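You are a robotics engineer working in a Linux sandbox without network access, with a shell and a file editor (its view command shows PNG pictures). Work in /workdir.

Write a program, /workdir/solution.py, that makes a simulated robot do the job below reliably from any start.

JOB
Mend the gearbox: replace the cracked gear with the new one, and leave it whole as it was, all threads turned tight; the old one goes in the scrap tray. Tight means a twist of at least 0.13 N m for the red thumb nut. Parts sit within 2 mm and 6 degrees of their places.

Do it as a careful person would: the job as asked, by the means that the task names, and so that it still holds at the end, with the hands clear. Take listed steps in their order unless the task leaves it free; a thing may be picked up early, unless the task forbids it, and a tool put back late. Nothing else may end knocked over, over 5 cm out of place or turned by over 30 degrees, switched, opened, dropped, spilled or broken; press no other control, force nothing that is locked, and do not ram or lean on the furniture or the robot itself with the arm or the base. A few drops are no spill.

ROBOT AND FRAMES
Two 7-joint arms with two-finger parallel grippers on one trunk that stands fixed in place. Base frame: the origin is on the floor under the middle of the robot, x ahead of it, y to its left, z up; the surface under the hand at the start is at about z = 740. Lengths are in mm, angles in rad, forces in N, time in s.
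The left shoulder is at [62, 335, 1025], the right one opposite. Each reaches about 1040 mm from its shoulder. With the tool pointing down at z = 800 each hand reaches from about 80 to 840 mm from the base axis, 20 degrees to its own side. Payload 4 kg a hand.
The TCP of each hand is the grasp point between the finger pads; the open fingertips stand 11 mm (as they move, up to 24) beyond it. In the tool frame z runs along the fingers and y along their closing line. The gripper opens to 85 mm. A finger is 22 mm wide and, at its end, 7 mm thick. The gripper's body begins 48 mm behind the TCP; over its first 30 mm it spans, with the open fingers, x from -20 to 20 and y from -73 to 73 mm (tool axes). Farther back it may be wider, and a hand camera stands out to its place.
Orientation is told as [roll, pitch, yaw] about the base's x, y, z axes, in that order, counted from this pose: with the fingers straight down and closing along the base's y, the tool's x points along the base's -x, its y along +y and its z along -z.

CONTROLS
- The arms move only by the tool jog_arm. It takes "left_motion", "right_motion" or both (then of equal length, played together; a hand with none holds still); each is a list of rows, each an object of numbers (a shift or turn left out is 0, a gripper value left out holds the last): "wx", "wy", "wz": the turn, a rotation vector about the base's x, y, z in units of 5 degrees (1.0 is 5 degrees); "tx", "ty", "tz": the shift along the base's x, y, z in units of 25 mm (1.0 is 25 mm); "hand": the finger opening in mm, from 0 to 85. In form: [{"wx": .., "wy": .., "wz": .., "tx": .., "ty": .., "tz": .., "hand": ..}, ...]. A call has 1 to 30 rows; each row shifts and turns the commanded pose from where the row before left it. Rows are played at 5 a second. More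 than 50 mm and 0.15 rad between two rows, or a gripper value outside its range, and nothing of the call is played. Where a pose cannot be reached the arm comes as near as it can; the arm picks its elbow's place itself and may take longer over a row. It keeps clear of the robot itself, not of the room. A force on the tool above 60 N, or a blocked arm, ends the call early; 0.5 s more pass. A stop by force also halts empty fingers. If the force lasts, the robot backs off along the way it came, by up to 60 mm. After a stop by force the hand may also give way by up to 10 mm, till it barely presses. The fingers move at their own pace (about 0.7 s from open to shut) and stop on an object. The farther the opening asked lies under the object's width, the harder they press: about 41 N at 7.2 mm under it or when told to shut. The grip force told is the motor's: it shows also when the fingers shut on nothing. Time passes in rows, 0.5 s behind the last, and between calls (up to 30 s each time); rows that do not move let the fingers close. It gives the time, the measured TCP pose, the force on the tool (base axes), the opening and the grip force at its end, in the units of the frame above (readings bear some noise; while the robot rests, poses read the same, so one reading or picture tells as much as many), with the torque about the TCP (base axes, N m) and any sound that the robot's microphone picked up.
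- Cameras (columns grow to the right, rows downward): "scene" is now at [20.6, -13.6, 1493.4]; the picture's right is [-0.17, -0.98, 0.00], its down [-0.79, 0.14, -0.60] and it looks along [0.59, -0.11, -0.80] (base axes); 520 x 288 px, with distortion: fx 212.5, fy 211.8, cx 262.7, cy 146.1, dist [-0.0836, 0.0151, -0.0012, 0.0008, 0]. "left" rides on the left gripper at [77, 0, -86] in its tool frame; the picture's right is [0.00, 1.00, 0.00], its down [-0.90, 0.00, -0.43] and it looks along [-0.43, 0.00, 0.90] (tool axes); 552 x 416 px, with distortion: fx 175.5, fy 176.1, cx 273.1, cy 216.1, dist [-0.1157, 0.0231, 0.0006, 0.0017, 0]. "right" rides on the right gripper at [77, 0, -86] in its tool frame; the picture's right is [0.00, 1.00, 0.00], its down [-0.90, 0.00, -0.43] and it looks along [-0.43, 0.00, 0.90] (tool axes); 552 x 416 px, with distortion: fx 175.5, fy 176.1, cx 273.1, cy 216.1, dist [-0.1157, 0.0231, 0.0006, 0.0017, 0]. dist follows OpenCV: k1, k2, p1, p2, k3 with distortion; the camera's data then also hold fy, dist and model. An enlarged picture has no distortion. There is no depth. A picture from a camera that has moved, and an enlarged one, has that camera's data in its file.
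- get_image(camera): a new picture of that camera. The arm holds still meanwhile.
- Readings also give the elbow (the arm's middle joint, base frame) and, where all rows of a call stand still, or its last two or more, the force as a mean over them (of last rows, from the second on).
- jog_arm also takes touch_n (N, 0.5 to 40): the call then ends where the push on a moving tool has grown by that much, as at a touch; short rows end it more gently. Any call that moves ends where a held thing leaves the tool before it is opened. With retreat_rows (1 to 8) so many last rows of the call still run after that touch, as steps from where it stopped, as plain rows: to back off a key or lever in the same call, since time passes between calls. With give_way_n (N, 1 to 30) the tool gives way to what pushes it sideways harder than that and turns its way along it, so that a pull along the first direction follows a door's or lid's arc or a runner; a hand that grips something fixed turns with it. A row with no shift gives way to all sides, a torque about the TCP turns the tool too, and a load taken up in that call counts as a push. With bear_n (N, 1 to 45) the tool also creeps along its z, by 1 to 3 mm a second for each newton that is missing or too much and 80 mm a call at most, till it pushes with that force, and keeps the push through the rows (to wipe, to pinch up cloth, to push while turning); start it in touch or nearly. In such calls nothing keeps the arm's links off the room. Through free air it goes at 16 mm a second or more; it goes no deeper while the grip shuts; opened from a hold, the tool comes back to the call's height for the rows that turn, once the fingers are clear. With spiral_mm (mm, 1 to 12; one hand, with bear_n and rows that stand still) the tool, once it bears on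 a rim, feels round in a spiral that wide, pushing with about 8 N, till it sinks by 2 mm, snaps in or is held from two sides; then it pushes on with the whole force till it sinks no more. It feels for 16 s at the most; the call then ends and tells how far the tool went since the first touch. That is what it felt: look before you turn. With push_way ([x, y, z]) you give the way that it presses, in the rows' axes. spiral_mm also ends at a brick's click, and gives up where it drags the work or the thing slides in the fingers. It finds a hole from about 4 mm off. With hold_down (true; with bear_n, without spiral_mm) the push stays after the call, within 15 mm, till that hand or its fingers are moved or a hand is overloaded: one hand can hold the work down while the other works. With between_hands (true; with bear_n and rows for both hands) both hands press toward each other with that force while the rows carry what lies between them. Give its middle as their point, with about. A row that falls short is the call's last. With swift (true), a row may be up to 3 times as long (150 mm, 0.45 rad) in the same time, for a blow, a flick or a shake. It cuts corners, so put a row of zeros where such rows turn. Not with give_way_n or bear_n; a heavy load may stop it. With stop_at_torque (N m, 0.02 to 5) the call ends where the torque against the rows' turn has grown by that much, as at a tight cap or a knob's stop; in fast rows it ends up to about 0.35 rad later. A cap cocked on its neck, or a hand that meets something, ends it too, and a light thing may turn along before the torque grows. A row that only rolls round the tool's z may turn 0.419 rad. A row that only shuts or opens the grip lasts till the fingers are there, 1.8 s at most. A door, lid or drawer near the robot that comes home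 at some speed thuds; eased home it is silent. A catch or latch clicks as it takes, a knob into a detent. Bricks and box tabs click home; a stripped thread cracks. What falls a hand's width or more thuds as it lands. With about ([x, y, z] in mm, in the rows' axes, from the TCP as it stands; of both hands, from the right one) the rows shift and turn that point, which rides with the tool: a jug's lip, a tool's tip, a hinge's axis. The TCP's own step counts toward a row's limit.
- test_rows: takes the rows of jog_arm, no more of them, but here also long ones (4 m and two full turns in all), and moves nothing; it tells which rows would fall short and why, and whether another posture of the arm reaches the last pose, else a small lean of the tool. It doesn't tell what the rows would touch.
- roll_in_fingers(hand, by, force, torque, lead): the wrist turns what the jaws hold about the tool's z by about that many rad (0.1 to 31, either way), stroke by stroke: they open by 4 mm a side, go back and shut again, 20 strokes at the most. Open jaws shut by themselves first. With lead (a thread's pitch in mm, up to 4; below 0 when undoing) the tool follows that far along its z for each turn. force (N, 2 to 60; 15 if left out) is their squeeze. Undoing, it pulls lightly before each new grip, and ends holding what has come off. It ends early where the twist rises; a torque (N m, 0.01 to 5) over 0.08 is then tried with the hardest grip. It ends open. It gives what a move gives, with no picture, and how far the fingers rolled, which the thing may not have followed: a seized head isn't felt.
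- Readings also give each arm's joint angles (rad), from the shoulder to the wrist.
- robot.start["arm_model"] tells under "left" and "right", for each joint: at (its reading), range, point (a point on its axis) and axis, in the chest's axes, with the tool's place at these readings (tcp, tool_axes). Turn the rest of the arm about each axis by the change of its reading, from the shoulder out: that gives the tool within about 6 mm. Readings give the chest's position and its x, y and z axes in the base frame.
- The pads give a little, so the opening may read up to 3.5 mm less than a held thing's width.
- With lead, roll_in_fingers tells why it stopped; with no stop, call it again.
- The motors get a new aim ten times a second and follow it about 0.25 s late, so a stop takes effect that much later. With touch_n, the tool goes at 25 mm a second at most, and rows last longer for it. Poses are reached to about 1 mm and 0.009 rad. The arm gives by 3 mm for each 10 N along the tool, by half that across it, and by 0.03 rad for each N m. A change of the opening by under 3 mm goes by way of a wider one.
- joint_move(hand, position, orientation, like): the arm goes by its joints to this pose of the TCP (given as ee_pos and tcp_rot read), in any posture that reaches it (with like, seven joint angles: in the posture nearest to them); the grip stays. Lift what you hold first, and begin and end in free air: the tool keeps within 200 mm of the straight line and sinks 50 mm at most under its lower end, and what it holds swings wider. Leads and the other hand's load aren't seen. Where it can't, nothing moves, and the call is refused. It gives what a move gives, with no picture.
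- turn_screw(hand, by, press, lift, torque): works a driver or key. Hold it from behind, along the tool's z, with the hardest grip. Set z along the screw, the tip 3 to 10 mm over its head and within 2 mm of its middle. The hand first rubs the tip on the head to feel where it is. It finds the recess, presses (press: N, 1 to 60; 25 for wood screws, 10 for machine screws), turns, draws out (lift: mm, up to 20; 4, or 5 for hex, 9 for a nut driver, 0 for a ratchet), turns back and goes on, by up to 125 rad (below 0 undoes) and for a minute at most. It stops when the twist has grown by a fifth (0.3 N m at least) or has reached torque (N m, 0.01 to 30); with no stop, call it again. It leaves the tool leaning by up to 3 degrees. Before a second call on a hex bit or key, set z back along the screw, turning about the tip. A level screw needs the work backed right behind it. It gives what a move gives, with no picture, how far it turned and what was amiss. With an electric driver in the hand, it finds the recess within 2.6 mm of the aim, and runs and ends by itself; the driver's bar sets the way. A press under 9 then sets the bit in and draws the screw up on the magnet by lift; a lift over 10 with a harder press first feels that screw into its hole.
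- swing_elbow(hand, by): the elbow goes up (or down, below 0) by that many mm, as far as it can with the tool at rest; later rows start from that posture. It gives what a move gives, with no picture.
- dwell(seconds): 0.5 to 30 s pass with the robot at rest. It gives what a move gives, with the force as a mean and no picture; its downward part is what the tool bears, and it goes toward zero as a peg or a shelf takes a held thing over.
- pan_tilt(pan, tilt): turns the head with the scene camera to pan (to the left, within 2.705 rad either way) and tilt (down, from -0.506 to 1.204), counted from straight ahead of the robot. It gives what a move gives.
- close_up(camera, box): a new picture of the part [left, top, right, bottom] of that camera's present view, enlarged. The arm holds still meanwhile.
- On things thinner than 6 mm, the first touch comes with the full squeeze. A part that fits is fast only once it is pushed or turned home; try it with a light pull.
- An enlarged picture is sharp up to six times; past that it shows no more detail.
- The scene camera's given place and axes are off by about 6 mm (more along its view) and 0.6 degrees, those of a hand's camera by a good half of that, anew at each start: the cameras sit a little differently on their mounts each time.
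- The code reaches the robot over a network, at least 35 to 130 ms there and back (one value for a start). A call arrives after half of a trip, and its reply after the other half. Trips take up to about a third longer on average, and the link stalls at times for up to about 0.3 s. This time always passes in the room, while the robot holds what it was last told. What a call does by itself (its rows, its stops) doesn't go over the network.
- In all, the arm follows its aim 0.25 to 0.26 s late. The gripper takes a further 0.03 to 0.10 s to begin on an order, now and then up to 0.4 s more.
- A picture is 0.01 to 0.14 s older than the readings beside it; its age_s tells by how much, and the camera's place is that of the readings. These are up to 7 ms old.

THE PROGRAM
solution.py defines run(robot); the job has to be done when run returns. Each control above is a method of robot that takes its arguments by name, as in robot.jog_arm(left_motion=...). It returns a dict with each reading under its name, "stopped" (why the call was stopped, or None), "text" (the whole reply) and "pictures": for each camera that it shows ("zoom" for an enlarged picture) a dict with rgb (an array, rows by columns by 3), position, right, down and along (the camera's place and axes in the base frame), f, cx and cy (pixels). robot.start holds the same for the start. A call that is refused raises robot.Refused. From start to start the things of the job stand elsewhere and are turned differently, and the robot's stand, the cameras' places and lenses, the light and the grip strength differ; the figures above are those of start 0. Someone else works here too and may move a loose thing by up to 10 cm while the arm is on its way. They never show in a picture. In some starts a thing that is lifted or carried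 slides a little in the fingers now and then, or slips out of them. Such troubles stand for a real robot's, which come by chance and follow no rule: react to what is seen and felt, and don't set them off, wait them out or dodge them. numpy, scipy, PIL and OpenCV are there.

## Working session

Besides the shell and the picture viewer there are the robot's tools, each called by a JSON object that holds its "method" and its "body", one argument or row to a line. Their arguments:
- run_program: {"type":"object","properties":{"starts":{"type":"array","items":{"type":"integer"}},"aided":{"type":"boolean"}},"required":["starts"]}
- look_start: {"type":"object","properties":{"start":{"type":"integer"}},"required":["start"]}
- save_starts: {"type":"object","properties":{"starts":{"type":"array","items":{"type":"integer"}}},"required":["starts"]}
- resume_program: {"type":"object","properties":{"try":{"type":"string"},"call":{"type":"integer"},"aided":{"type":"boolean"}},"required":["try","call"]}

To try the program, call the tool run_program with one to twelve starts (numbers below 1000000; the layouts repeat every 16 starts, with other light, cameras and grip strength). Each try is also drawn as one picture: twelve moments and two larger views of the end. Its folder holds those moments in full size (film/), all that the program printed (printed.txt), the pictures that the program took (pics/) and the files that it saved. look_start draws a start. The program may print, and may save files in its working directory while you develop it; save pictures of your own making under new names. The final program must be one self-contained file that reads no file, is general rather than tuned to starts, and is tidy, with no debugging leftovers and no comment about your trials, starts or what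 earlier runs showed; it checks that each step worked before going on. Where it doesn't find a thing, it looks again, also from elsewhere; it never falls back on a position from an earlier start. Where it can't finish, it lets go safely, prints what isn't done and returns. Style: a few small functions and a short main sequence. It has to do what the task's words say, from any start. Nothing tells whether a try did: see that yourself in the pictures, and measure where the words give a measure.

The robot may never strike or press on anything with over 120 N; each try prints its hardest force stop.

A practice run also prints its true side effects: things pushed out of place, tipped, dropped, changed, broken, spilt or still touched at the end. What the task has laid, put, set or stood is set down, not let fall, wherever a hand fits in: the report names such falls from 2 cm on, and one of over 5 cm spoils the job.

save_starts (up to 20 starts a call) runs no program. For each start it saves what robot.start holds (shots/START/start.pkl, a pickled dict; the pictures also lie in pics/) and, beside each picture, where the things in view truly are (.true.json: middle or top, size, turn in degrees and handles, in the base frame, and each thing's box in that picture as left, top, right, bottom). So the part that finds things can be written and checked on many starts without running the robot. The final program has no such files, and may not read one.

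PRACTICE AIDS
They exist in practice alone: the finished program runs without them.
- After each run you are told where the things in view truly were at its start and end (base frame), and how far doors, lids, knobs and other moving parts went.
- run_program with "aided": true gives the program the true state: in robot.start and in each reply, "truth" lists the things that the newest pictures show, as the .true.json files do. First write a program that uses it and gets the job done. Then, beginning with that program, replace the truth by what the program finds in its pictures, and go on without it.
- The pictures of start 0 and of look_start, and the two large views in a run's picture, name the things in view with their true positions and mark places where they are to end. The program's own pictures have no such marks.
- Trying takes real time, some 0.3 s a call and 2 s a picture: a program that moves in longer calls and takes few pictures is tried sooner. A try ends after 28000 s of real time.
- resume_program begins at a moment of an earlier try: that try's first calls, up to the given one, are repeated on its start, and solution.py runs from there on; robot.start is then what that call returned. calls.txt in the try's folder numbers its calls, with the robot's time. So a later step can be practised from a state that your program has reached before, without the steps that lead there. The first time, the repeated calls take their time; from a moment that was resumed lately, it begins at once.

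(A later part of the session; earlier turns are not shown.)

{"method": "run_program", "body": {
  "starts": [1,3,4,6,7,8,10,11,12,13,14,15],
  "aided": true
}}

```text
start 1: the program ran to its end; ended at 242 s after 171 calls; force stops 0; side effects: none; picture: runs/011_start1/film.png
truly, at the start (base frame, mm): white gear middle [484.0, -76.0, 799.0], turned -90.0 degrees; new gear middle [351.0, -194.0, 749.0], turned 71.0 degrees; green gear middle [484.0, -152.0, 808.0], turned -90.0 degrees; bridge bar middle [484.0, -110.0, 826.0], turned -90.0 degrees; red thumb nut middle [484.0, -8.0, 836.0], turned -90.0 degrees; red thumb nut middle [484.0, -212.0, 836.0], turned -90.0 degrees; cracked gear middle [484.0, -114.0, 794.0], turned -90.0 degrees; scrap tray top [433.0, -376.0, 744.0], turned -65.0 degrees; motor pinion middle [484.0, -38.0, 781.0], turned to 0.0 degrees (shut 0.0, open 360.0); scrap tray middle [433.0, -376.0, 754.0], turned -65.0 degrees; black plug middle [450.0, 317.0, 745.0], turned -90.0 degrees; gearbox leaflet middle [724.0, -53.0, 873.0], turned -70.0 degrees; black lead middle [341.0, 362.0, 743.0]
truly, at the end (base frame, mm): white gear middle [484.0, -76.0, 799.0], turned -90.0 degrees; new gear middle [355.0, 67.0, 749.0], turned 71.0 degrees; green gear middle [484.0, -152.0, 808.0], turned -90.0 degrees; brass sleeve middle [484.0, -114.0, 812.0], turned -90.0 degrees; bridge bar middle [484.0, -110.0, 826.0], turned -90.0 degrees; red thumb nut middle [484.0, -8.0, 836.0], turned -154.0 degrees; red thumb nut middle [484.0, -212.0, 836.0], turned -90.0 degrees; cracked gear middle [484.0, -114.0, 794.0], turned -90.0 degrees; scrap tray top [433.0, -376.0, 744.0], turned -65.0 degrees; motor pinion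 middle [484.0, -38.0, 781.0], turned to 0.0 degrees (shut 0.0, open 360.0); black plug middle [450.0, 317.0, 745.0], turned -90.0 degrees; black lead middle [341.0, 362.0, 743.0]; black plug middle [450.0, 407.0, 745.0], turned -90.0 degrees; blue plug middle [450.0, 477.0, 745.0], turned -90.0 degrees; gearbox leaflet middle [724.0, -53.0, 873.0], turned -70.0 degrees; blue lead middle [342.0, 522.0, 743.0]
truly, parts that move: motor pinion turns from 0 (shut) to 360 (open) degrees: 0 at the start, 0 to 0 on the way, 0 at the end

start 3: the program ran to its end; ended at 246 s after 172 calls; force stops 0; side effects: none; picture: runs/011_start3/film.png
truly, at the start (base frame, mm): white gear middle [484.0, -26.0, 799.0], turned -90.0 degrees; new gear middle [408.0, -56.0, 749.0], turned -11.0 degrees; green gear middle [484.0, -103.0, 808.0], turned -90.0 degrees; bridge bar middle [484.0, -60.0, 826.0], turned -90.0 degrees; red thumb nut middle [484.0, 42.0, 836.0], turned -90.0 degrees; red thumb nut middle [484.0, -162.0, 836.0], turned -90.0 degrees; cracked gear middle [484.0, -64.0, 794.0], turned -90.0 degrees; scrap tray top [323.0, -337.0, 744.0], turned -56.0 degrees; motor pinion middle [484.0, 12.0, 781.0], turned to 0.0 degrees (shut 0.0, open 360.0); scrap tray middle [323.0, -337.0, 754.0], turned -56.0 degrees; gearbox leaflet middle [765.0, -173.0, 873.0], turned -87.0 degrees
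truly, at the end (base frame, mm): white gear middle [484.0, -26.0, 799.0], turned -90.0 degrees; new gear middle [349.0, 119.0, 749.0], turned -8.0 degrees; green gear middle [484.0, -103.0, 808.0], turned -90.0 degrees; brass sleeve middle [484.0, -64.0, 812.0], turned -90.0 degrees; bridge bar middle [484.0, -60.0, 826.0], turned -90.0 degrees; red thumb nut middle [484.0, 42.0, 836.0], turned -158.0 degrees; red thumb nut middle [484.0, -162.0, 836.0], turned -90.0 degrees; cracked gear middle [484.0, -64.0, 794.0], turned -90.0 degrees; scrap tray top [323.0, -337.0, 744.0], turned -56.0 degrees; motor pinion middle [484.0, 12.0, 781.0], turned to 0.0 degrees (shut 0.0, open 360.0); black plug middle [450.0, 367.0, 745.0], turned -90.0 degrees; black lead middle [342.0, 412.0, 743.0]; black plug middle [450.0, 457.0, 745.0], turned -90.0 degrees; blue plug middle [450.0, 527.0, 745.0], turned -90.0 degrees; motor stand middle [599.0, 447.0, 806.0], turned -90.0 degrees; blue lead middle [342.0, 572.0, 743.0]
truly, parts that move: motor pinion turns from 0 (shut) to 360 (open) degrees: 0 at the start, 0 to 0 on the way, 0 at the end

start 4: the program ran to its end; ended at 237 s after 166 calls; force stops 0; side effects: none; picture: runs/011_start4/film.png
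truly, at the start (base frame, mm): white gear middle [484.0, -76.0, 799.0], turned -90.0 degrees; new gear middle [285.0, -353.0, 749.0], turned -80.0 degrees; green gear middle [484.0, -153.0, 808.0], turned -90.0 degrees; bridge bar middle [484.0, -110.0, 826.0], turned -90.0 degrees; red thumb nut middle [484.0, -8.0, 836.0], turned -90.0 degrees; red thumb nut middle [484.0, -212.0, 836.0], turned -90.0 degrees; cracked gear middle [484.0, -114.0, 794.0], turned -90.0 degrees; scrap tray top [359.0, -188.0, 744.0], turned -53.0 degrees; motor pinion middle [484.0, -38.0, 781.0], turned to 0.0 degrees (shut 0.0, open 360.0); scrap tray middle [359.0, -188.0, 754.0], turned -53.0 degrees; gearbox leaflet middle [665.0, -182.0, 873.0], turned -88.0 degrees
truly, at the end (base frame, mm): white gear middle [484.0, -76.0, 799.0], turned -90.0 degrees; new gear middle [356.0, 70.0, 749.0], turned -80.0 degrees; green gear middle [484.0, -153.0, 808.0], turned -90.0 degrees; brass sleeve middle [484.0, -114.0, 812.0], turned -90.0 degrees; bridge bar middle [484.0, -110.0, 826.0], turned -90.0 degrees; red thumb nut middle [484.0, -8.0, 836.0], turned -147.0 degrees; red thumb nut middle [484.0, -212.0, 836.0], turned -90.0 degrees; cracked gear middle [484.0, -114.0, 794.0], turned -90.0 degrees; scrap tray top [359.0, -188.0, 744.0], turned -53.0 degrees; motor pinion middle [484.0, -38.0, 781.0], turned to 0.0 degrees (shut 0.0, open 360.0); scrap tray middle [359.0, -188.0, 754.0], turned -53.0 degrees; black plug middle [450.0, 317.0, 745.0], turned -90.0 degrees; black lead middle [342.0, 362.0, 743.0]; black plug middle [450.0, 407.0, 745.0], turned -90.0 degrees; blue plug middle [450.0, 477.0, 745.0], turned -90.0 degrees; blue lead middle [342.0, 522.0, 743.0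]
truly, parts that move: motor pinion turns from 0 (shut) to 360 (open) degrees: 0 at the start, 0 to 0 on the way, 0 at the end

start 6: the program crashed; ended at 24 s after 28 calls; force stops 0; side effects: none; picture: runs/011_start6/film.png
truly, at the start (base frame, mm): white gear middle [534.0, -26.0, 799.0], turned -90.0 degrees; new gear middle [506.0, -279.0, 749.0], turned 77.0 degrees; green gear middle [534.0, -102.0, 808.0], turned -90.0 degrees; bridge bar middle [534.0, -60.0, 826.0], turned -90.0 degrees; red thumb nut middle [534.0, 42.0, 836.0], turned -90.0 degrees; red thumb nut middle [534.0, -162.0, 836.0], turned -90.0 degrees; cracked gear middle [534.0, -64.0, 794.0], turned -90.0 degrees; scrap tray top [385.0, -234.0, 744.0], turned -7.0 degrees; scrap tray middle [385.0, -234.0, 754.0], turned -7.0 degrees; motor pinion middle [534.0, 12.0, 781.0], turned to 0.0 degrees (shut 0.0, open 360.0); black plug middle [500.0, 367.0, 745.0], turned -90.0 degrees
truly, at the end (base frame, mm): white gear middle [534.0, -26.0, 799.0], turned -90.0 degrees; new gear middle [506.0, -279.0, 749.0], turned 77.0 degrees; green gear middle [534.0, -102.0, 808.0], turned -90.0 degrees; bridge bar middle [534.0, -60.0, 826.0], turned -90.0 degrees; red thumb nut middle [534.0, 42.0, 836.0], turned -90.0 degrees; red thumb nut middle [534.0, -162.0, 836.0], turned -90.0 degrees; cracked gear middle [534.0, -64.0, 794.0], turned -90.0 degrees; scrap tray top [385.0, -234.0, 744.0], turned -7.0 degrees; motor pinion middle [534.0, 12.0, 781.0], turned to 0.0 degrees (shut 0.0, open 360.0); scrap tray middle [385.0, -234.0, 754.0], turned -7.0 degrees; gearbox leaflet middle [842.0, -128.0, 873.0], turned -90.0 degrees; black lead middle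 [391.0, 412.0, 743.0]; black plug middle [500.0, 457.0, 745.0], turned -90.0 degrees; black plug middle [500.0, 367.0, 745.0], turned -90.0 degrees; blue plug middle [500.0, 527.0, 745.0], turned -90.0 degrees; blue lead middle [392.0, 572.0, 743.0]
truly, parts that move: motor pinion turns from 0 (shut) to 360 (open) degrees: 0 at the start, 0 to 0 on the way, 0 at the end
Traceback (most recent call last):
  File "solution.py", line 116, in run
    try: job(robot)
         ~~~^^^^^^^
  File "solution.py", line 138, in job
    view(a,[*(c+[0,-102]),842],Y,0,60,50,25,'nutR')
    ~~~~^^^^^^^^^^^^^^^^^^^^^^^^^^^^^^^^^^^^^^^^^^^
  File "solution.py", line 127, in view
    a.go(np.array(P)-orient(yaw,tilt).as_matrix()@R0@[off,0,h],yaw,tilt)
    ~~~~^^^^^^^^^^^^^^^^^^^^^^^^^^^^^^^^^^^^^^^^^^^^^^^^^^^^^^^^^^^^^^^^
  File "solution.py", line 40, in go
    if np.linalg.norm(fix)>.02: s.jog([row(w=fix/3)]*3,'level')
                                ~~~~~^^^^^^^^^^^^^^^^^^^^^^^^^^
  File "solution.py", line 29, in jog
    s.r=s.robot.jog_arm(**{s.h+'_motion':rows},**k); s.show(tag)
        ~~~~~~~~~~~~~~~^^^^^^^^^^^^^^^^^^^^^^^^^^^^
Refused: row 1 steps farther than a row can; nothing moved

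start 7: the program crashed; ended at 23 s after 28 calls; force stops 0; side effects: none; picture: runs/011_start7/film.png
truly, at the start (base frame, mm): white gear middle [484.0, -26.0, 799.0], turned -90.0 degrees; new gear middle [442.0, -345.0, 749.0], turned -67.0 degrees; green gear middle [484.0, -102.0, 808.0], turned -90.0 degrees; bridge bar middle [484.0, -60.0, 826.0], turned -90.0 degrees; red thumb nut middle [484.0, 42.0, 836.0], turned -90.0 degrees; red thumb nut middle [484.0, -162.0, 836.0], turned -90.0 degrees; cracked gear middle [484.0, -64.0, 794.0], turned -90.0 degrees; scrap tray top [379.0, -123.0, 744.0], turned -160.0 degrees; motor pinion middle [484.0, 12.0, 781.0], turned to 0.0 degrees (shut 0.0, open 360.0); gearbox leaflet middle [702.0, 42.0, 873.0], turned -91.0 degrees; scrap tray middle [379.0, -123.0, 754.0], turned -160.0 degrees; black plug middle [450.0, 367.0, 745.0], turned -90.0 degrees
truly, at the end (base frame, mm): white gear middle [484.0, -26.0, 799.0], turned -90.0 degrees; new gear middle [442.0, -345.0, 749.0], turned -67.0 degrees; green gear middle [484.0, -102.0, 808.0], turned -90.0 degrees; bridge bar middle [484.0, -60.0, 826.0], turned -90.0 degrees; red thumb nut middle [484.0, 42.0, 836.0], turned -90.0 degrees; red thumb nut middle [484.0, -162.0, 836.0], turned -90.0 degrees; cracked gear middle [484.0, -64.0, 794.0], turned -90.0 degrees; scrap tray top [379.0, -123.0, 744.0], turned -160.0 degrees; motor pinion middle [484.0, 12.0, 781.0], turned to 0.0 degrees (shut 0.0, open 360.0); scrap tray middle [379.0, -123.0, 754.0], turned -160.0 degrees; gearbox leaflet middle [702.0, 42.0, 873.0], turned -91.0 degrees; black lead middle [341.0, 412.0, 743.0]; black plug middle [450.0, 457.0,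 745.0], turned -90.0 degrees; black plug middle [450.0, 367.0, 745.0], turned -90.0 degrees; blue plug middle [450.0, 527.0, 745.0], turned -90.0 degrees; motor stand middle [599.0, 447.0, 806.0], turned -90.0 degrees
truly, parts that move: motor pinion turns from 0 (shut) to 360 (open) degrees: 0 at the start, 0 to 0 on the way, 0 at the end
Traceback (most recent call last):
  File "solution.py", line 116, in run
    try: job(robot)
         ~~~^^^^^^^
  File "solution.py", line 138, in job
    view(a,[*(c+[0,-102]),842],Y,0,60,50,25,'nutR')
    ~~~~^^^^^^^^^^^^^^^^^^^^^^^^^^^^^^^^^^^^^^^^^^^
  File "solution.py", line 127, in view
    a.go(np.array(P)-orient(yaw,tilt).as_matrix()@R0@[off,0,h],yaw,tilt)
    ~~~~^^^^^^^^^^^^^^^^^^^^^^^^^^^^^^^^^^^^^^^^^^^^^^^^^^^^^^^^^^^^^^^^
  File "solution.py", line 40, in go
    if np.linalg.norm(fix)>.02: s.jog([row(w=fix/3)]*3,'level')
                                ~~~~~^^^^^^^^^^^^^^^^^^^^^^^^^^
  File "solution.py", line 29, in jog
    s.r=s.robot.jog_arm(**{s.h+'_motion':rows},**k); s.show(tag)
        ~~~~~~~~~~~~~~~^^^^^^^^^^^^^^^^^^^^^^^^^^^^
Refused: row 1 steps farther than a row can; nothing moved

start 8: the program ran to its end; ended at 233 s after 171 calls; force stops 0; side effects: none; picture: runs/011_start8/film.png
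truly, at the start (base frame, mm): white gear middle [434.0, -76.0, 799.0], turned -90.0 degrees; new gear middle [370.0, -380.0, 749.0], turned -151.0 degrees; green gear middle [434.0, -153.0, 808.0], turned -90.0 degrees; bridge bar middle [434.0, -110.0, 826.0], turned -90.0 degrees; red thumb nut middle [434.0, -8.0, 836.0], turned -90.0 degrees; red thumb nut middle [434.0, -212.0, 836.0], turned -90.0 degrees; cracked gear middle [434.0, -114.0, 794.0], turned -90.0 degrees; scrap tray top [291.0, -192.0, 744.0], turned -117.0 degrees; motor pinion middle [434.0, -38.0, 781.0], turned to 0.0 degrees (shut 0.0, open 360.0); gearbox leaflet middle [725.0, -153.0, 873.0], turned -95.0 degrees; scrap tray middle [291.0, -192.0, 754.0], turned -117.0 degrees; motor stand middle [549.0, 397.0, 806.0], turned -90.0 degrees; black plug middle [400.0, 317.0, 745.0], turned -90.0 degrees
truly, at the end (base frame, mm): white gear middle [434.0, -76.0, 799.0], turned -90.0 degrees; new gear middle [306.0, 71.0, 749.0], turned -153.0 degrees; green gear middle [434.0, -153.0, 808.0], turned -90.0 degrees; brass sleeve middle [434.0, -114.0, 812.0], turned -90.0 degrees; bridge bar middle [434.0, -110.0, 826.0], turned -90.0 degrees; red thumb nut middle [434.0, -8.0, 836.0], turned -146.0 degrees; red thumb nut middle [434.0, -212.0, 836.0], turned -90.0 degrees; cracked gear middle [434.0, -114.0, 794.0], turned -90.0 degrees; scrap tray top [291.0, -192.0, 744.0], turned -117.0 degrees; motor pinion middle [434.0, -38.0, 781.0], turned to 0.0 degrees (shut 0.0, open 360.0); black plug middle [400.0, 317.0, 745.0], turned -90.0 degrees; scrap tray middle [291.0, -192.0, 754.0], turned -117.0 degrees; black lead middle [292.0, 362.0, 743.0]; black plug middle [400.0, 407.0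, 745.0], turned -90.0 degrees; motor stand middle [549.0, 397.0, 806.0], turned -90.0 degrees; blue plug middle [400.0, 477.0, 745.0], turned -90.0 degrees
truly, parts that move: motor pinion turns from 0 (shut) to 360 (open) degrees: 0 at the start, 0 to 0 on the way, 0 at the end

start 10: the program ran to its end; ended at 232 s after 170 calls; force stops 0; side effects: none; picture: runs/011_start10/film.png
truly, at the start (base frame, mm): white gear middle [534.0, -76.0, 799.0], turned -90.0 degrees; new gear middle [508.0, -370.0, 749.0], turned -103.0 degrees; green gear middle [534.0, -152.0, 808.0], turned -90.0 degrees; bridge bar middle [534.0, -110.0, 826.0], turned -90.0 degrees; red thumb nut middle [534.0, -8.0, 836.0], turned -90.0 degrees; red thumb nut middle [534.0, -212.0, 836.0], turned -90.0 degrees; cracked gear middle [534.0, -114.0, 794.0], turned -90.0 degrees; scrap tray top [354.0, -212.0, 744.0], turned -91.0 degrees; motor pinion middle [534.0, -38.0, 781.0], turned to 0.0 degrees (shut 0.0, open 360.0); scrap tray middle [354.0, -212.0, 754.0], turned -91.0 degrees
truly, at the end (base frame, mm): white gear middle [534.0, -76.0, 799.0], turned -90.0 degrees; new gear middle [403.0, 70.0, 749.0], turned -94.0 degrees; green gear middle [534.0, -152.0, 808.0], turned -90.0 degrees; brass sleeve middle [534.0, -114.0, 812.0], turned -90.0 degrees; bridge bar middle [534.0, -110.0, 826.0], turned -90.0 degrees; red thumb nut middle [534.0, -8.0, 836.0], turned -154.0 degrees; red thumb nut middle [534.0, -212.0, 836.0], turned -90.0 degrees; cracked gear middle [534.0, -114.0, 794.0], turned -90.0 degrees; scrap tray top [354.0, -212.0, 744.0], turned -91.0 degrees; motor pinion middle [534.0, -38.0, 781.0], turned to 0.0 degrees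 (shut 0.0, open 360.0); black plug middle [500.0, 317.0, 745.0], turned -90.0 degrees; scrap tray middle [354.0, -212.0, 754.0], turned -91.0 degrees; black lead middle [391.0, 362.0, 743.0]; black plug middle [500.0, 407.0, 745.0], turned -90.0 degrees; blue lead middle [392.0, 522.0, 743.0]; blue plug middle [500.0, 477.0, 745.0], turned -90.0 degrees
truly, parts that move: motor pinion turns from 0 (shut) to 360 (open) degrees: 0 at the start, 0 to 0 on the way, 0 at the end

start 11: the program ran to its end; ended at 229 s after 172 calls; force stops 0; side effects: none; picture: runs/011_start11/film.png
truly, at the start (base frame, mm): white gear middle [434.0, -26.0, 799.0], turned -90.0 degrees; new gear middle [273.0, -76.0, 749.0], turned -135.0 degrees; green gear middle [434.0, -103.0, 808.0], turned -90.0 degrees; bridge bar middle [434.0, -60.0, 826.0], turned -90.0 degrees; red thumb nut middle [434.0, 42.0, 836.0], turned -90.0 degrees; red thumb nut middle [434.0, -162.0, 836.0], turned -90.0 degrees; cracked gear middle [434.0, -64.0, 794.0], turned -90.0 degrees; scrap tray top [383.0, -305.0, 744.0], turned 44.0 degrees; gearbox leaflet middle [634.0, 22.0, 873.0], turned -91.0 degrees; scrap tray middle [383.0, -305.0, 754.0], turned 44.0 degrees; motor pinion middle [434.0, 12.0, 781.0], turned to 0.0 degrees (shut 0.0, open 360.0); black plug middle [400.0, 367.0, 745.0], turned -90.0 degrees; motor stand middle [549.0, 447.0, 806.0], turned -90.0 degrees
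truly, at the end (base frame, mm): white gear middle [434.0, -26.0, 799.0], turned -90.0 degrees; new gear middle [299.0, 119.0, 749.0], turned -134.0 degrees; green gear middle [434.0, -103.0, 808.0], turned -90.0 degrees; brass sleeve middle [434.0, -64.0, 812.0], turned -90.0 degrees; bridge bar middle [434.0, -60.0, 826.0], turned -90.0 degrees; red thumb nut middle [434.0, 42.0, 836.0], turned -155.0 degrees; red thumb nut middle [434.0, -162.0, 836.0], turned -90.0 degrees; cracked gear middle [434.0, -64.0, 794.0], turned -90.0 degrees; scrap tray top [383.0, -305.0, 744.0], turned 44.0 degrees; motor pinion middle [434.0, 12.0, 781.0], turned to 0.0 degrees (shut 0.0, open 360.0); black plug middle [400.0, 367.0, 745.0], turned -90.0 degrees; black lead middle [292.0, 412.0, 743.0]; gearbox leaflet middle [634.0, 22.0, 873.0], turned -91.0 degrees; black plug middle [400.0, 457.0, 745.0], turned -90.0 degrees; motor stand middle [549.0, 447.0, 806.0], turned -90.0 degrees; blue plug middle [400.0, 527.0, 745.0], turned -90.0 degrees
truly, parts that move: motor pinion turns from 0 (shut) to 360 (open) degrees: 0 at the start, 0 to 0 on the way, 0 at the end

start 12: the program crashed; ended at 18 s after 22 calls; force stops 0; side effects: none; picture: runs/011_start12/film.png
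truly, at the start (base frame, mm): white gear middle [584.0, -26.0, 799.0], turned -90.0 degrees; new gear middle [491.0, -319.0, 749.0], turned -99.0 degrees; green gear middle [584.0, -102.0, 808.0], turned -90.0 degrees; bridge bar middle [584.0, -60.0, 826.0], turned -90.0 degrees; red thumb nut middle [584.0, 42.0, 836.0], turned -90.0 degrees; red thumb nut middle [584.0, -162.0, 836.0], turned -90.0 degrees; cracked gear middle [584.0, -64.0, 794.0], turned -90.0 degrees; scrap tray top [442.0, -113.0, 744.0], turned 30.0 degrees; motor pinion middle [584.0, 12.0, 781.0], turned to 0.0 degrees (shut 0.0, open 360.0); black plug middle [550.0, 367.0, 745.0], turned -90.0 degrees; black lead middle [441.0, 412.0, 743.0]; scrap tray middle [442.0, -113.0, 754.0], turned 30.0 degrees; gearbox leaflet middle [819.0, -17.0, 873.0], turned -99.0 degrees; black plug middle [550.0, 457.0, 745.0], turned -90.0 degrees; motor stand middle [699.0, 447.0, 806.0], turned -90.0 degrees
truly, at the end (base frame, mm): white gear middle [584.0, -26.0, 799.0], turned -90.0 degrees; new gear middle [491.0, -319.0, 749.0], turned -99.0 degrees; green gear middle [584.0, -102.0, 808.0], turned -90.0 degrees; bridge bar middle [584.0, -60.0, 826.0], turned -90.0 degrees; red thumb nut middle [584.0, 42.0, 836.0], turned -90.0 degrees; red thumb nut middle [584.0, -162.0, 836.0], turned -90.0 degrees; cracked gear middle [584.0, -64.0, 794.0], turned -90.0 degrees; scrap tray top [442.0, -113.0, 744.0], turned 30.0 degrees; motor pinion middle [584.0, 12.0, 781.0], turned to 0.0 degrees (shut 0.0, open 360.0); scrap tray middle [442.0, -113.0, 754.0], turned 30.0 degrees; gearbox leaflet middle [819.0, -17.0, 873.0], turned -99.0 degrees; black lead middle [441.0, 412.0, 743.0];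 blue lead middle [442.0, 572.0, 743.0]; black plug middle [550.0, 457.0, 745.0], turned -90.0 degrees; black plug middle [550.0, 367.0, 745.0], turned -90.0 degrees; blue plug middle [550.0, 527.0, 745.0], turned -90.0 degrees
truly, parts that move: motor pinion turns from 0 (shut) to 360 (open) degrees: 0 at the start, 0 to 0 on the way, 0 at the end
Traceback (most recent call last):
  File "solution.py", line 116, in run
    try: job(robot)
         ~~~^^^^^^^
  File "solution.py", line 137, in job
    view(a,[*(c+[0,-4]),830],yaw,tilt,off,h,55,'cal')
    ~~~~^^^^^^^^^^^^^^^^^^^^^^^^^^^^^^^^^^^^^^^^^^^^^
  File "solution.py", line 127, in view
    a.go(np.array(P)-orient(yaw,tilt).as_matrix()@R0@[off,0,h],yaw,tilt)
    ~~~~^^^^^^^^^^^^^^^^^^^^^^^^^^^^^^^^^^^^^^^^^^^^^^^^^^^^^^^^^^^^^^^^
  File "solution.py", line 40, in go
    if np.linalg.norm(fix)>.02: s.jog([row(w=fix/3)]*3,'level')
                                ~~~~~^^^^^^^^^^^^^^^^^^^^^^^^^^
  File "solution.py", line 29, in jog
    s.r=s.robot.jog_arm(**{s.h+'_motion':rows},**k); s.show(tag)
        ~~~~~~~~~~~~~~~^^^^^^^^^^^^^^^^^^^^^^^^^^^^
Refused: row 1 steps farther than a row can; nothing moved

start 13: the program ran to its end; ended at 259 s after 172 calls; force stops 0; side effects: none; picture: runs/011_start13/film.png
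truly, at the start (base frame, mm): white gear middle [484.0, -26.0, 799.0], turned -90.0 degrees; new gear middle [324.0, -199.0, 749.0], turned 99.0 degrees; green gear middle [484.0, -102.0, 808.0], turned -90.0 degrees; bridge bar middle [484.0, -60.0, 826.0], turned -90.0 degrees; red thumb nut middle [484.0, 42.0, 836.0], turned -90.0 degrees; red thumb nut middle [484.0, -162.0, 836.0], turned -90.0 degrees; cracked gear middle [484.0, -64.0, 794.0], turned -90.0 degrees; scrap tray top [509.0, -295.0, 744.0], turned -94.0 degrees; scrap tray middle [509.0, -295.0, 754.0], turned -94.0 degrees; motor pinion middle [484.0, 12.0, 781.0], turned to 0.0 degrees (shut 0.0, open 360.0); gearbox leaflet middle [745.0, -84.0, 873.0], turned -74.0 degrees; black plug middle [450.0, 367.0, 745.0], turned -90.0 degrees
truly, at the end (base frame, mm): white gear middle [484.0, -26.0, 799.0], turned -90.0 degrees; new gear middle [355.0, 120.0, 749.0], turned 98.0 degrees; green gear middle [484.0, -102.0, 808.0], turned -90.0 degrees; brass sleeve middle [484.0, -64.0, 812.0], turned -90.0 degrees; bridge bar middle [484.0, -60.0, 826.0], turned -90.0 degrees; red thumb nut middle [484.0, 42.0, 836.0], turned -151.0 degrees; red thumb nut middle [484.0, -162.0, 836.0], turned -90.0 degrees; cracked gear middle [484.0, -64.0, 794.0], turned -90.0 degrees; scrap tray top [509.0, -295.0, 744.0], turned -94.0 degrees; motor pinion middle [484.0, 12.0, 781.0], turned to 0.0 degrees (shut 0.0, open 360.0); black plug middle [450.0, 367.0, 745.0], turned -90.0 degrees; black lead middle [341.0, 412.0, 743.0]; black plug middle [450.0, 457.0, 745.0], turned -90.0 degrees; blue plug middle [450.0, 527.0, 745.0], turned -90.0 degrees; motor stand middle [599.0, 447.0, 806.0], turned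 -90.0 degrees; blue lead middle [342.0, 572.0, 743.0]
truly, parts that move: motor pinion turns from 0 (shut) to 360 (open) degrees: 0 at the start, 0 to 0 on the way, 0 at the end

start 14: the program ran to its end; ended at 285 s after 175 calls; force stops 0; side effects: none; picture: runs/011_start14/film.png
truly, at the start (base frame, mm): white gear middle [434.0, -26.0, 799.0], turned -90.0 degrees; new gear middle [313.0, -371.0, 749.0], turned -142.0 degrees; green gear middle [434.0, -102.0, 808.0], turned -90.0 degrees; bridge bar middle [434.0, -60.0, 826.0], turned -90.0 degrees; red thumb nut middle [434.0, 42.0, 836.0], turned -90.0 degrees; red thumb nut middle [434.0, -162.0, 836.0], turned -90.0 degrees; cracked gear middle [434.0, -64.0, 794.0], turned -90.0 degrees; scrap tray top [336.0, -154.0, 744.0], turned -99.0 degrees; motor pinion middle [434.0, 12.0, 781.0], turned to 0.0 degrees (shut 0.0, open 360.0); scrap tray middle [336.0, -154.0, 754.0], turned -99.0 degrees; gearbox leaflet middle [710.0, -76.0, 873.0], turned -76.0 degrees; black plug middle [400.0, 367.0, 745.0], turned -90.0 degrees
truly, at the end (base frame, mm): white gear middle [434.0, -26.0, 799.0], turned -90.0 degrees; new gear middle [306.0, 120.0, 749.0], turned -139.0 degrees; green gear middle [434.0, -102.0, 808.0], turned -90.0 degrees; brass sleeve middle [434.0, -64.0, 812.0], turned -90.0 degrees; bridge bar middle [434.0, -60.0, 826.0], turned -90.0 degrees; red thumb nut middle [434.0, 42.0, 836.0], turned -160.0 degrees; red thumb nut middle [434.0, -162.0, 836.0], turned -90.0 degrees; cracked gear middle [434.0, -64.0, 794.0], turned -90.0 degrees; scrap tray top [336.0, -154.0, 744.0], turned -99.0 degrees; motor pinion middle [434.0, 12.0,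 781.0], turned to 0.0 degrees (shut 0.0, open 360.0); black plug middle [400.0, 367.0, 745.0], turned -90.0 degrees; scrap tray middle [336.0, -154.0, 754.0], turned -99.0 degrees; black lead middle [291.0, 412.0, 743.0]; black plug middle [400.0, 457.0, 745.0], turned -90.0 degrees; motor stand middle [549.0, 447.0, 806.0], turned -90.0 degrees; blue plug middle [400.0, 527.0, 745.0], turned -90.0 degrees
truly, parts that move: motor pinion turns from 0 (shut) to 360 (open) degrees: 0 at the start, 0 to 0 on the way, 0 at the end

start 15: the program ran to its end; ended at 244 s after 173 calls; force stops 0; side effects: none; picture: runs/011_start15/film.png
truly, at the start (base frame, mm): white gear middle [484.0, -26.0, 799.0], turned -90.0 degrees; new gear middle [323.0, -130.0, 749.0], turned 141.0 degrees; green gear middle [484.0, -103.0, 808.0], turned -90.0 degrees; bridge bar middle [484.0, -60.0, 826.0], turned -90.0 degrees; red thumb nut middle [484.0, 42.0, 836.0], turned -90.0 degrees; red thumb nut middle [484.0, -162.0, 836.0], turned -90.0 degrees; cracked gear middle [484.0, -64.0, 794.0], turned -90.0 degrees; scrap tray top [509.0, -295.0, 744.0], turned -94.0 degrees; motor pinion middle [484.0, 12.0, 781.0], turned to 0.0 degrees (shut 0.0, open 360.0); scrap tray middle [509.0, -295.0, 754.0], turned -94.0 degrees; gearbox leaflet middle [694.0, 21.0, 873.0], turned -106.0 degrees; black plug middle [450.0, 367.0, 745.0], turned -90.0 degrees
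truly, at the end (base frame, mm): white gear middle [484.0, -26.0, 799.0], turned -90.0 degrees; new gear middle [352.0, 118.0, 749.0], turned 144.0 degrees; green gear middle [484.0, -103.0, 808.0], turned -90.0 degrees; brass sleeve middle [484.0, -64.0, 812.0], turned -90.0 degrees; bridge bar middle [484.0, -60.0, 826.0], turned -90.0 degrees; red thumb nut middle [484.0, 42.0, 836.0], turned -145.0 degrees; red thumb nut middle [484.0, -162.0, 836.0], turned -90.0 degrees; cracked gear middle [484.0, -64.0, 794.0], turned -90.0 degrees; scrap tray top [509.0, -295.0, 744.0], turned -94.0 degrees; motor pinion middle [484.0, 12.0, 781.0], turned to 0.0 degrees (shut 0.0, open 360.0); black plug middle [450.0, 367.0, 745.0], turned -90.0 degrees; black lead middle [342.0, 412.0, 743.0]; gearbox leaflet middle [694.0, 21.0, 873.0], turned -106.0 degrees; black plug middle [450.0, 457.0, 745.0], turned -90.0 degrees; blue plug middle [450.0, 527.0, 745.0], turned -90.0 degrees; motor stand middle [599.0, 447.0, 806.0], turned -90.0 degrees
truly, parts that move: motor pinion turns from 0 (shut) to 360 (open) degrees: 0 at the start, 0 to 0 on the way, 0 at the end
```

```bash
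cd /workdir; for d in runs/011_*; do echo == $d $(grep -E '^roll' $d/log.txt | grep -oE "stopped: [^']*|sound[^']*" | cut -c10-40 | tr '\n' '|') $(grep 'T x' $d/log.txt | grep -oE '\[[0-9.]+, (42|-8).0, [0-9.]+\], [-0-9]+' | awk '{print $4}') $(grep -m1 '^grip' $d/log.txt | grep -oE 'w [0-9. ]+'); grep -E '^(MOVED|BUMP|LOST)' $d/log.txt; grep ^REL $d/log.txt | grep -vE '\[ ?-?[01]\. +-?[01]\. +-?[01]\.\] \([-0-9.]+, [01]\) None' | cut -c1-140 | head -8; done
```

```text
== runs/011_start1 the twist at the wrist rose to |the twist at the wrist rose to |the twist at the wrist rose to | -138 -141 -154 w 19.5 39.5
REL 2 held 27.6 [-2. -0.  1.] (71.0, 0) None
REL 2 carried 27.6 [-2. -0.  1.] (71.0, 0) None
REL 2 lowered 27.6 [-2. -0.  1.] (71.0, 0) None
REL 3 held 27.3 [4. 1. 0.] (71.0, 0) None
REL 3 lifted 27.3 [4. 1. 0.] (71.0, 0) None
REL 3 carried 27.3 [4. 1. 0.] (71.0, 0) None
REL 3 lowered 27.3 [ 4.  1. -0.] (71.0, 0) None
REL 4 lifted 27.5 [2. 1. 1.] (71.0, 0) None
== runs/011_start10 the twist at the wrist rose to |the twist at the wrist rose to |the twist at the wrist rose to | -138 -143 -154 w 19.7 39.7
LOST [([479.0, -274.0, 749.0], -94.0, 0)]
REL 0 held 27.5 [-2. -1. -1.] (-102.0, 0) None
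REL 0 lifted 27.5 [-2. -1. -0.] (-102.0, 0) None
REL 0 carried 0.0 [  43. -153. -115.] (-94.0, 0) stopped in row 9 (right hand): the held thing left the tool; the commanded pose is now the 
REL 1 held 26.8 [-1. -0.  2.] (-94.0, 0) None
REL 1 lifted 26.8 [-0.  0.  2.] (-94.0, 0) None
REL 1 carried 26.8 [-0. -0.  2.] (-94.0, 0) None
REL 1 lowered 26.8 [-1. -0.  3.] (-94.0, 0) None
REL 2 held 26.8 [ 2. -0.  1.] (-94.0, 0) None
== runs/011_start11 the twist at the wrist rose to |the twist at the wrist rose to |the twist at the wrist rose to | -138 -143 -155 w 19.5 43.9
REL 2 lowered 27.5 [ 0.  0. -2.] (-135.0, 0) None
REL 3 carried 27.8 [-2. -1. -0.] (-134.0, 0) None
REL 3 lowered 27.8 [-2. -1.  0.] (-134.0, 0) None
REL 4 held 27.8 [2. 1. 0.] (-134.0, 0) None
REL 4 lifted 27.8 [2. 0. 0.] (-134.0, 0) None
REL 4 carried 27.8 [2. 0. 1.] (-134.0, 0) None
REL 4 lowered 27.8 [2. 0. 1.] (-134.0, 0) None
REL 5 held 27.8 [ 4.  0. -1.] (-134.0, 0) None
== runs/011_start12
== runs/011_start13 the twist at the wrist rose to |the twist at the wrist rose to |the twist at the wrist rose to | -122 -135 -151 w 19.6 40.0
REL 5 held 27.7 [-1. -0.  2.] (98.0, 0) None
REL 5 lifted 27.7 [-1. -0.  2.] (98.0, 0) None
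REL 5 lowered 27.7 [-1.  0.  2.] (98.0, 0) None
== runs/011_start14 the twist at the wrist rose to |the twist at the wrist rose to |the twist at the wrist rose to | -130 -157 -160 w 19.5 40.1
REL 1 held 27.8 [ 2.  1. -0.] (-140.0, 0) None
REL 1 lifted 27.8 [ 2.  1. -0.] (-140.0, 0) None
REL 1 lowered 27.8 [ 2. -0. -0.] (-139.0, 0) None
REL 3 lifted 27.6 [ 2. -0.  1.] (-139.0, 0) None
REL 4 held 27.8 [ 1.  0. -2.] (-139.0, 0) None
REL 4 lifted 27.8 [ 0.  0. -2.] (-139.0, 0) None
REL 5 held 27.6 [-0. -0. -2.] (-139.0, 0) None
REL 5 lowered 27.6 [-1.  0. -2.] (-139.0, 0) None
== runs/011_start15 the twist at the wrist rose to |the twist at the wrist rose to |the twist at the wrist rose to | -126 -136 -145 w 19.6 39.4
REL 0 lowered 27.4 [-2.  0. -1.] (142.0, 0) None
REL 2 held 27.2 [ 0.  0. -2.] (143.0, 0) None
REL 2 lifted 27.2 [ 0.  0. -2.] (143.0, 0) None
REL 3 held 27.2 [2. 1. 0.] (143.0, 0) None
REL 3 lifted 27.2 [2. 1. 1.] (143.0, 0) None
REL 3 carried 27.2 [ 2.  1. -0.] (143.0, 0) None
REL 3 lowered 27.2 [2. 1. 0.] (143.0, 0) None
REL 4 lifted 26.9 [-2. -0.  0.] (143.0, 0) None
== runs/011_start3 the twist at the wrist rose to |the twist at the wrist rose to | -133 -141 -158 w 19.7 43.1
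REL 2 held 27.2 [-1.  0. -2.] (-11.0, 0) None
REL 2 lifted 27.2 [-1. -0. -2.] (-11.0, 0) None
REL 2 carried 27.2 [-1.  0. -2.] (-11.0, 0) None
REL 3 held 27.3 [-3. -0. -1.] (-10.0, 0) None
REL 3 lifted 27.3 [-2. -0. -1.] (-10.0, 0) None
REL 3 carried 27.3 [-2. -1. -0.] (-10.0, 0) None
REL 3 lowered 27.3 [-2. -1. -0.] (-10.0, 0) None
REL 5 lifted 27.4 [ 0.  0. -2.] (-9.0, 0) None
== runs/011_start4 the twist at the wrist rose to |the twist at the wrist rose to |the twist at the wrist rose to | -138 -140 -147 w 19.6 45.9
LOST [([285.0, -353.0, 749.0], -80.0, 0)]
REL 0 held 0.1 [ -2.  -2. -17.] (-80.0, 0) None
REL 0 lifted 0.1 [  -3.   -1. -118.] (-80.0, 0) None
REL 1 held 27.5 [-3. -0. -6.] (-80.0, 0) None
REL 1 lifted 27.5 [-2.  0. -6.] (-80.0, 0) None
REL 1 carried 27.5 [-3. -1. -5.] (-80.0, 0) None
REL 1 lowered 27.5 [-3.  0. -6.] (-80.0, 0) None
REL 2 held 27.7 [-2. -0.  2.] (-80.0, 0) None
REL 2 lowered 27.7 [-2.  0.  2.] (-80.0, 0) None
== runs/011_start6
== runs/011_start7
== runs/011_start8 the twist at the wrist rose to |the twist at the wrist rose to |the twist at the wrist rose to | -133 -138 -146 w 19.5 38.6
REL 0 held 27.2 [-0. -0.  2.] (-151.0, 0) None
REL 0 lifted 27.2 [-0.  0.  2.] (-151.0, 0) None
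REL 0 carried 27.2 [-0.  0.  3.] (-151.0, 0) None
REL 0 lowered 27.2 [-0. -0.  2.] (-151.0, 0) None
REL 4 held 26.6 [ 1.  1. -2.] (-152.0, 0) None
REL 4 lifted 26.6 [ 1.  0. -2.] (-152.0, 0) None
REL 4 carried 26.6 [ 2.  0. -1.] (-152.0, 0) None
REL 4 lowered 26.6 [ 2.  0. -2.] (-152.0, 0) None
```

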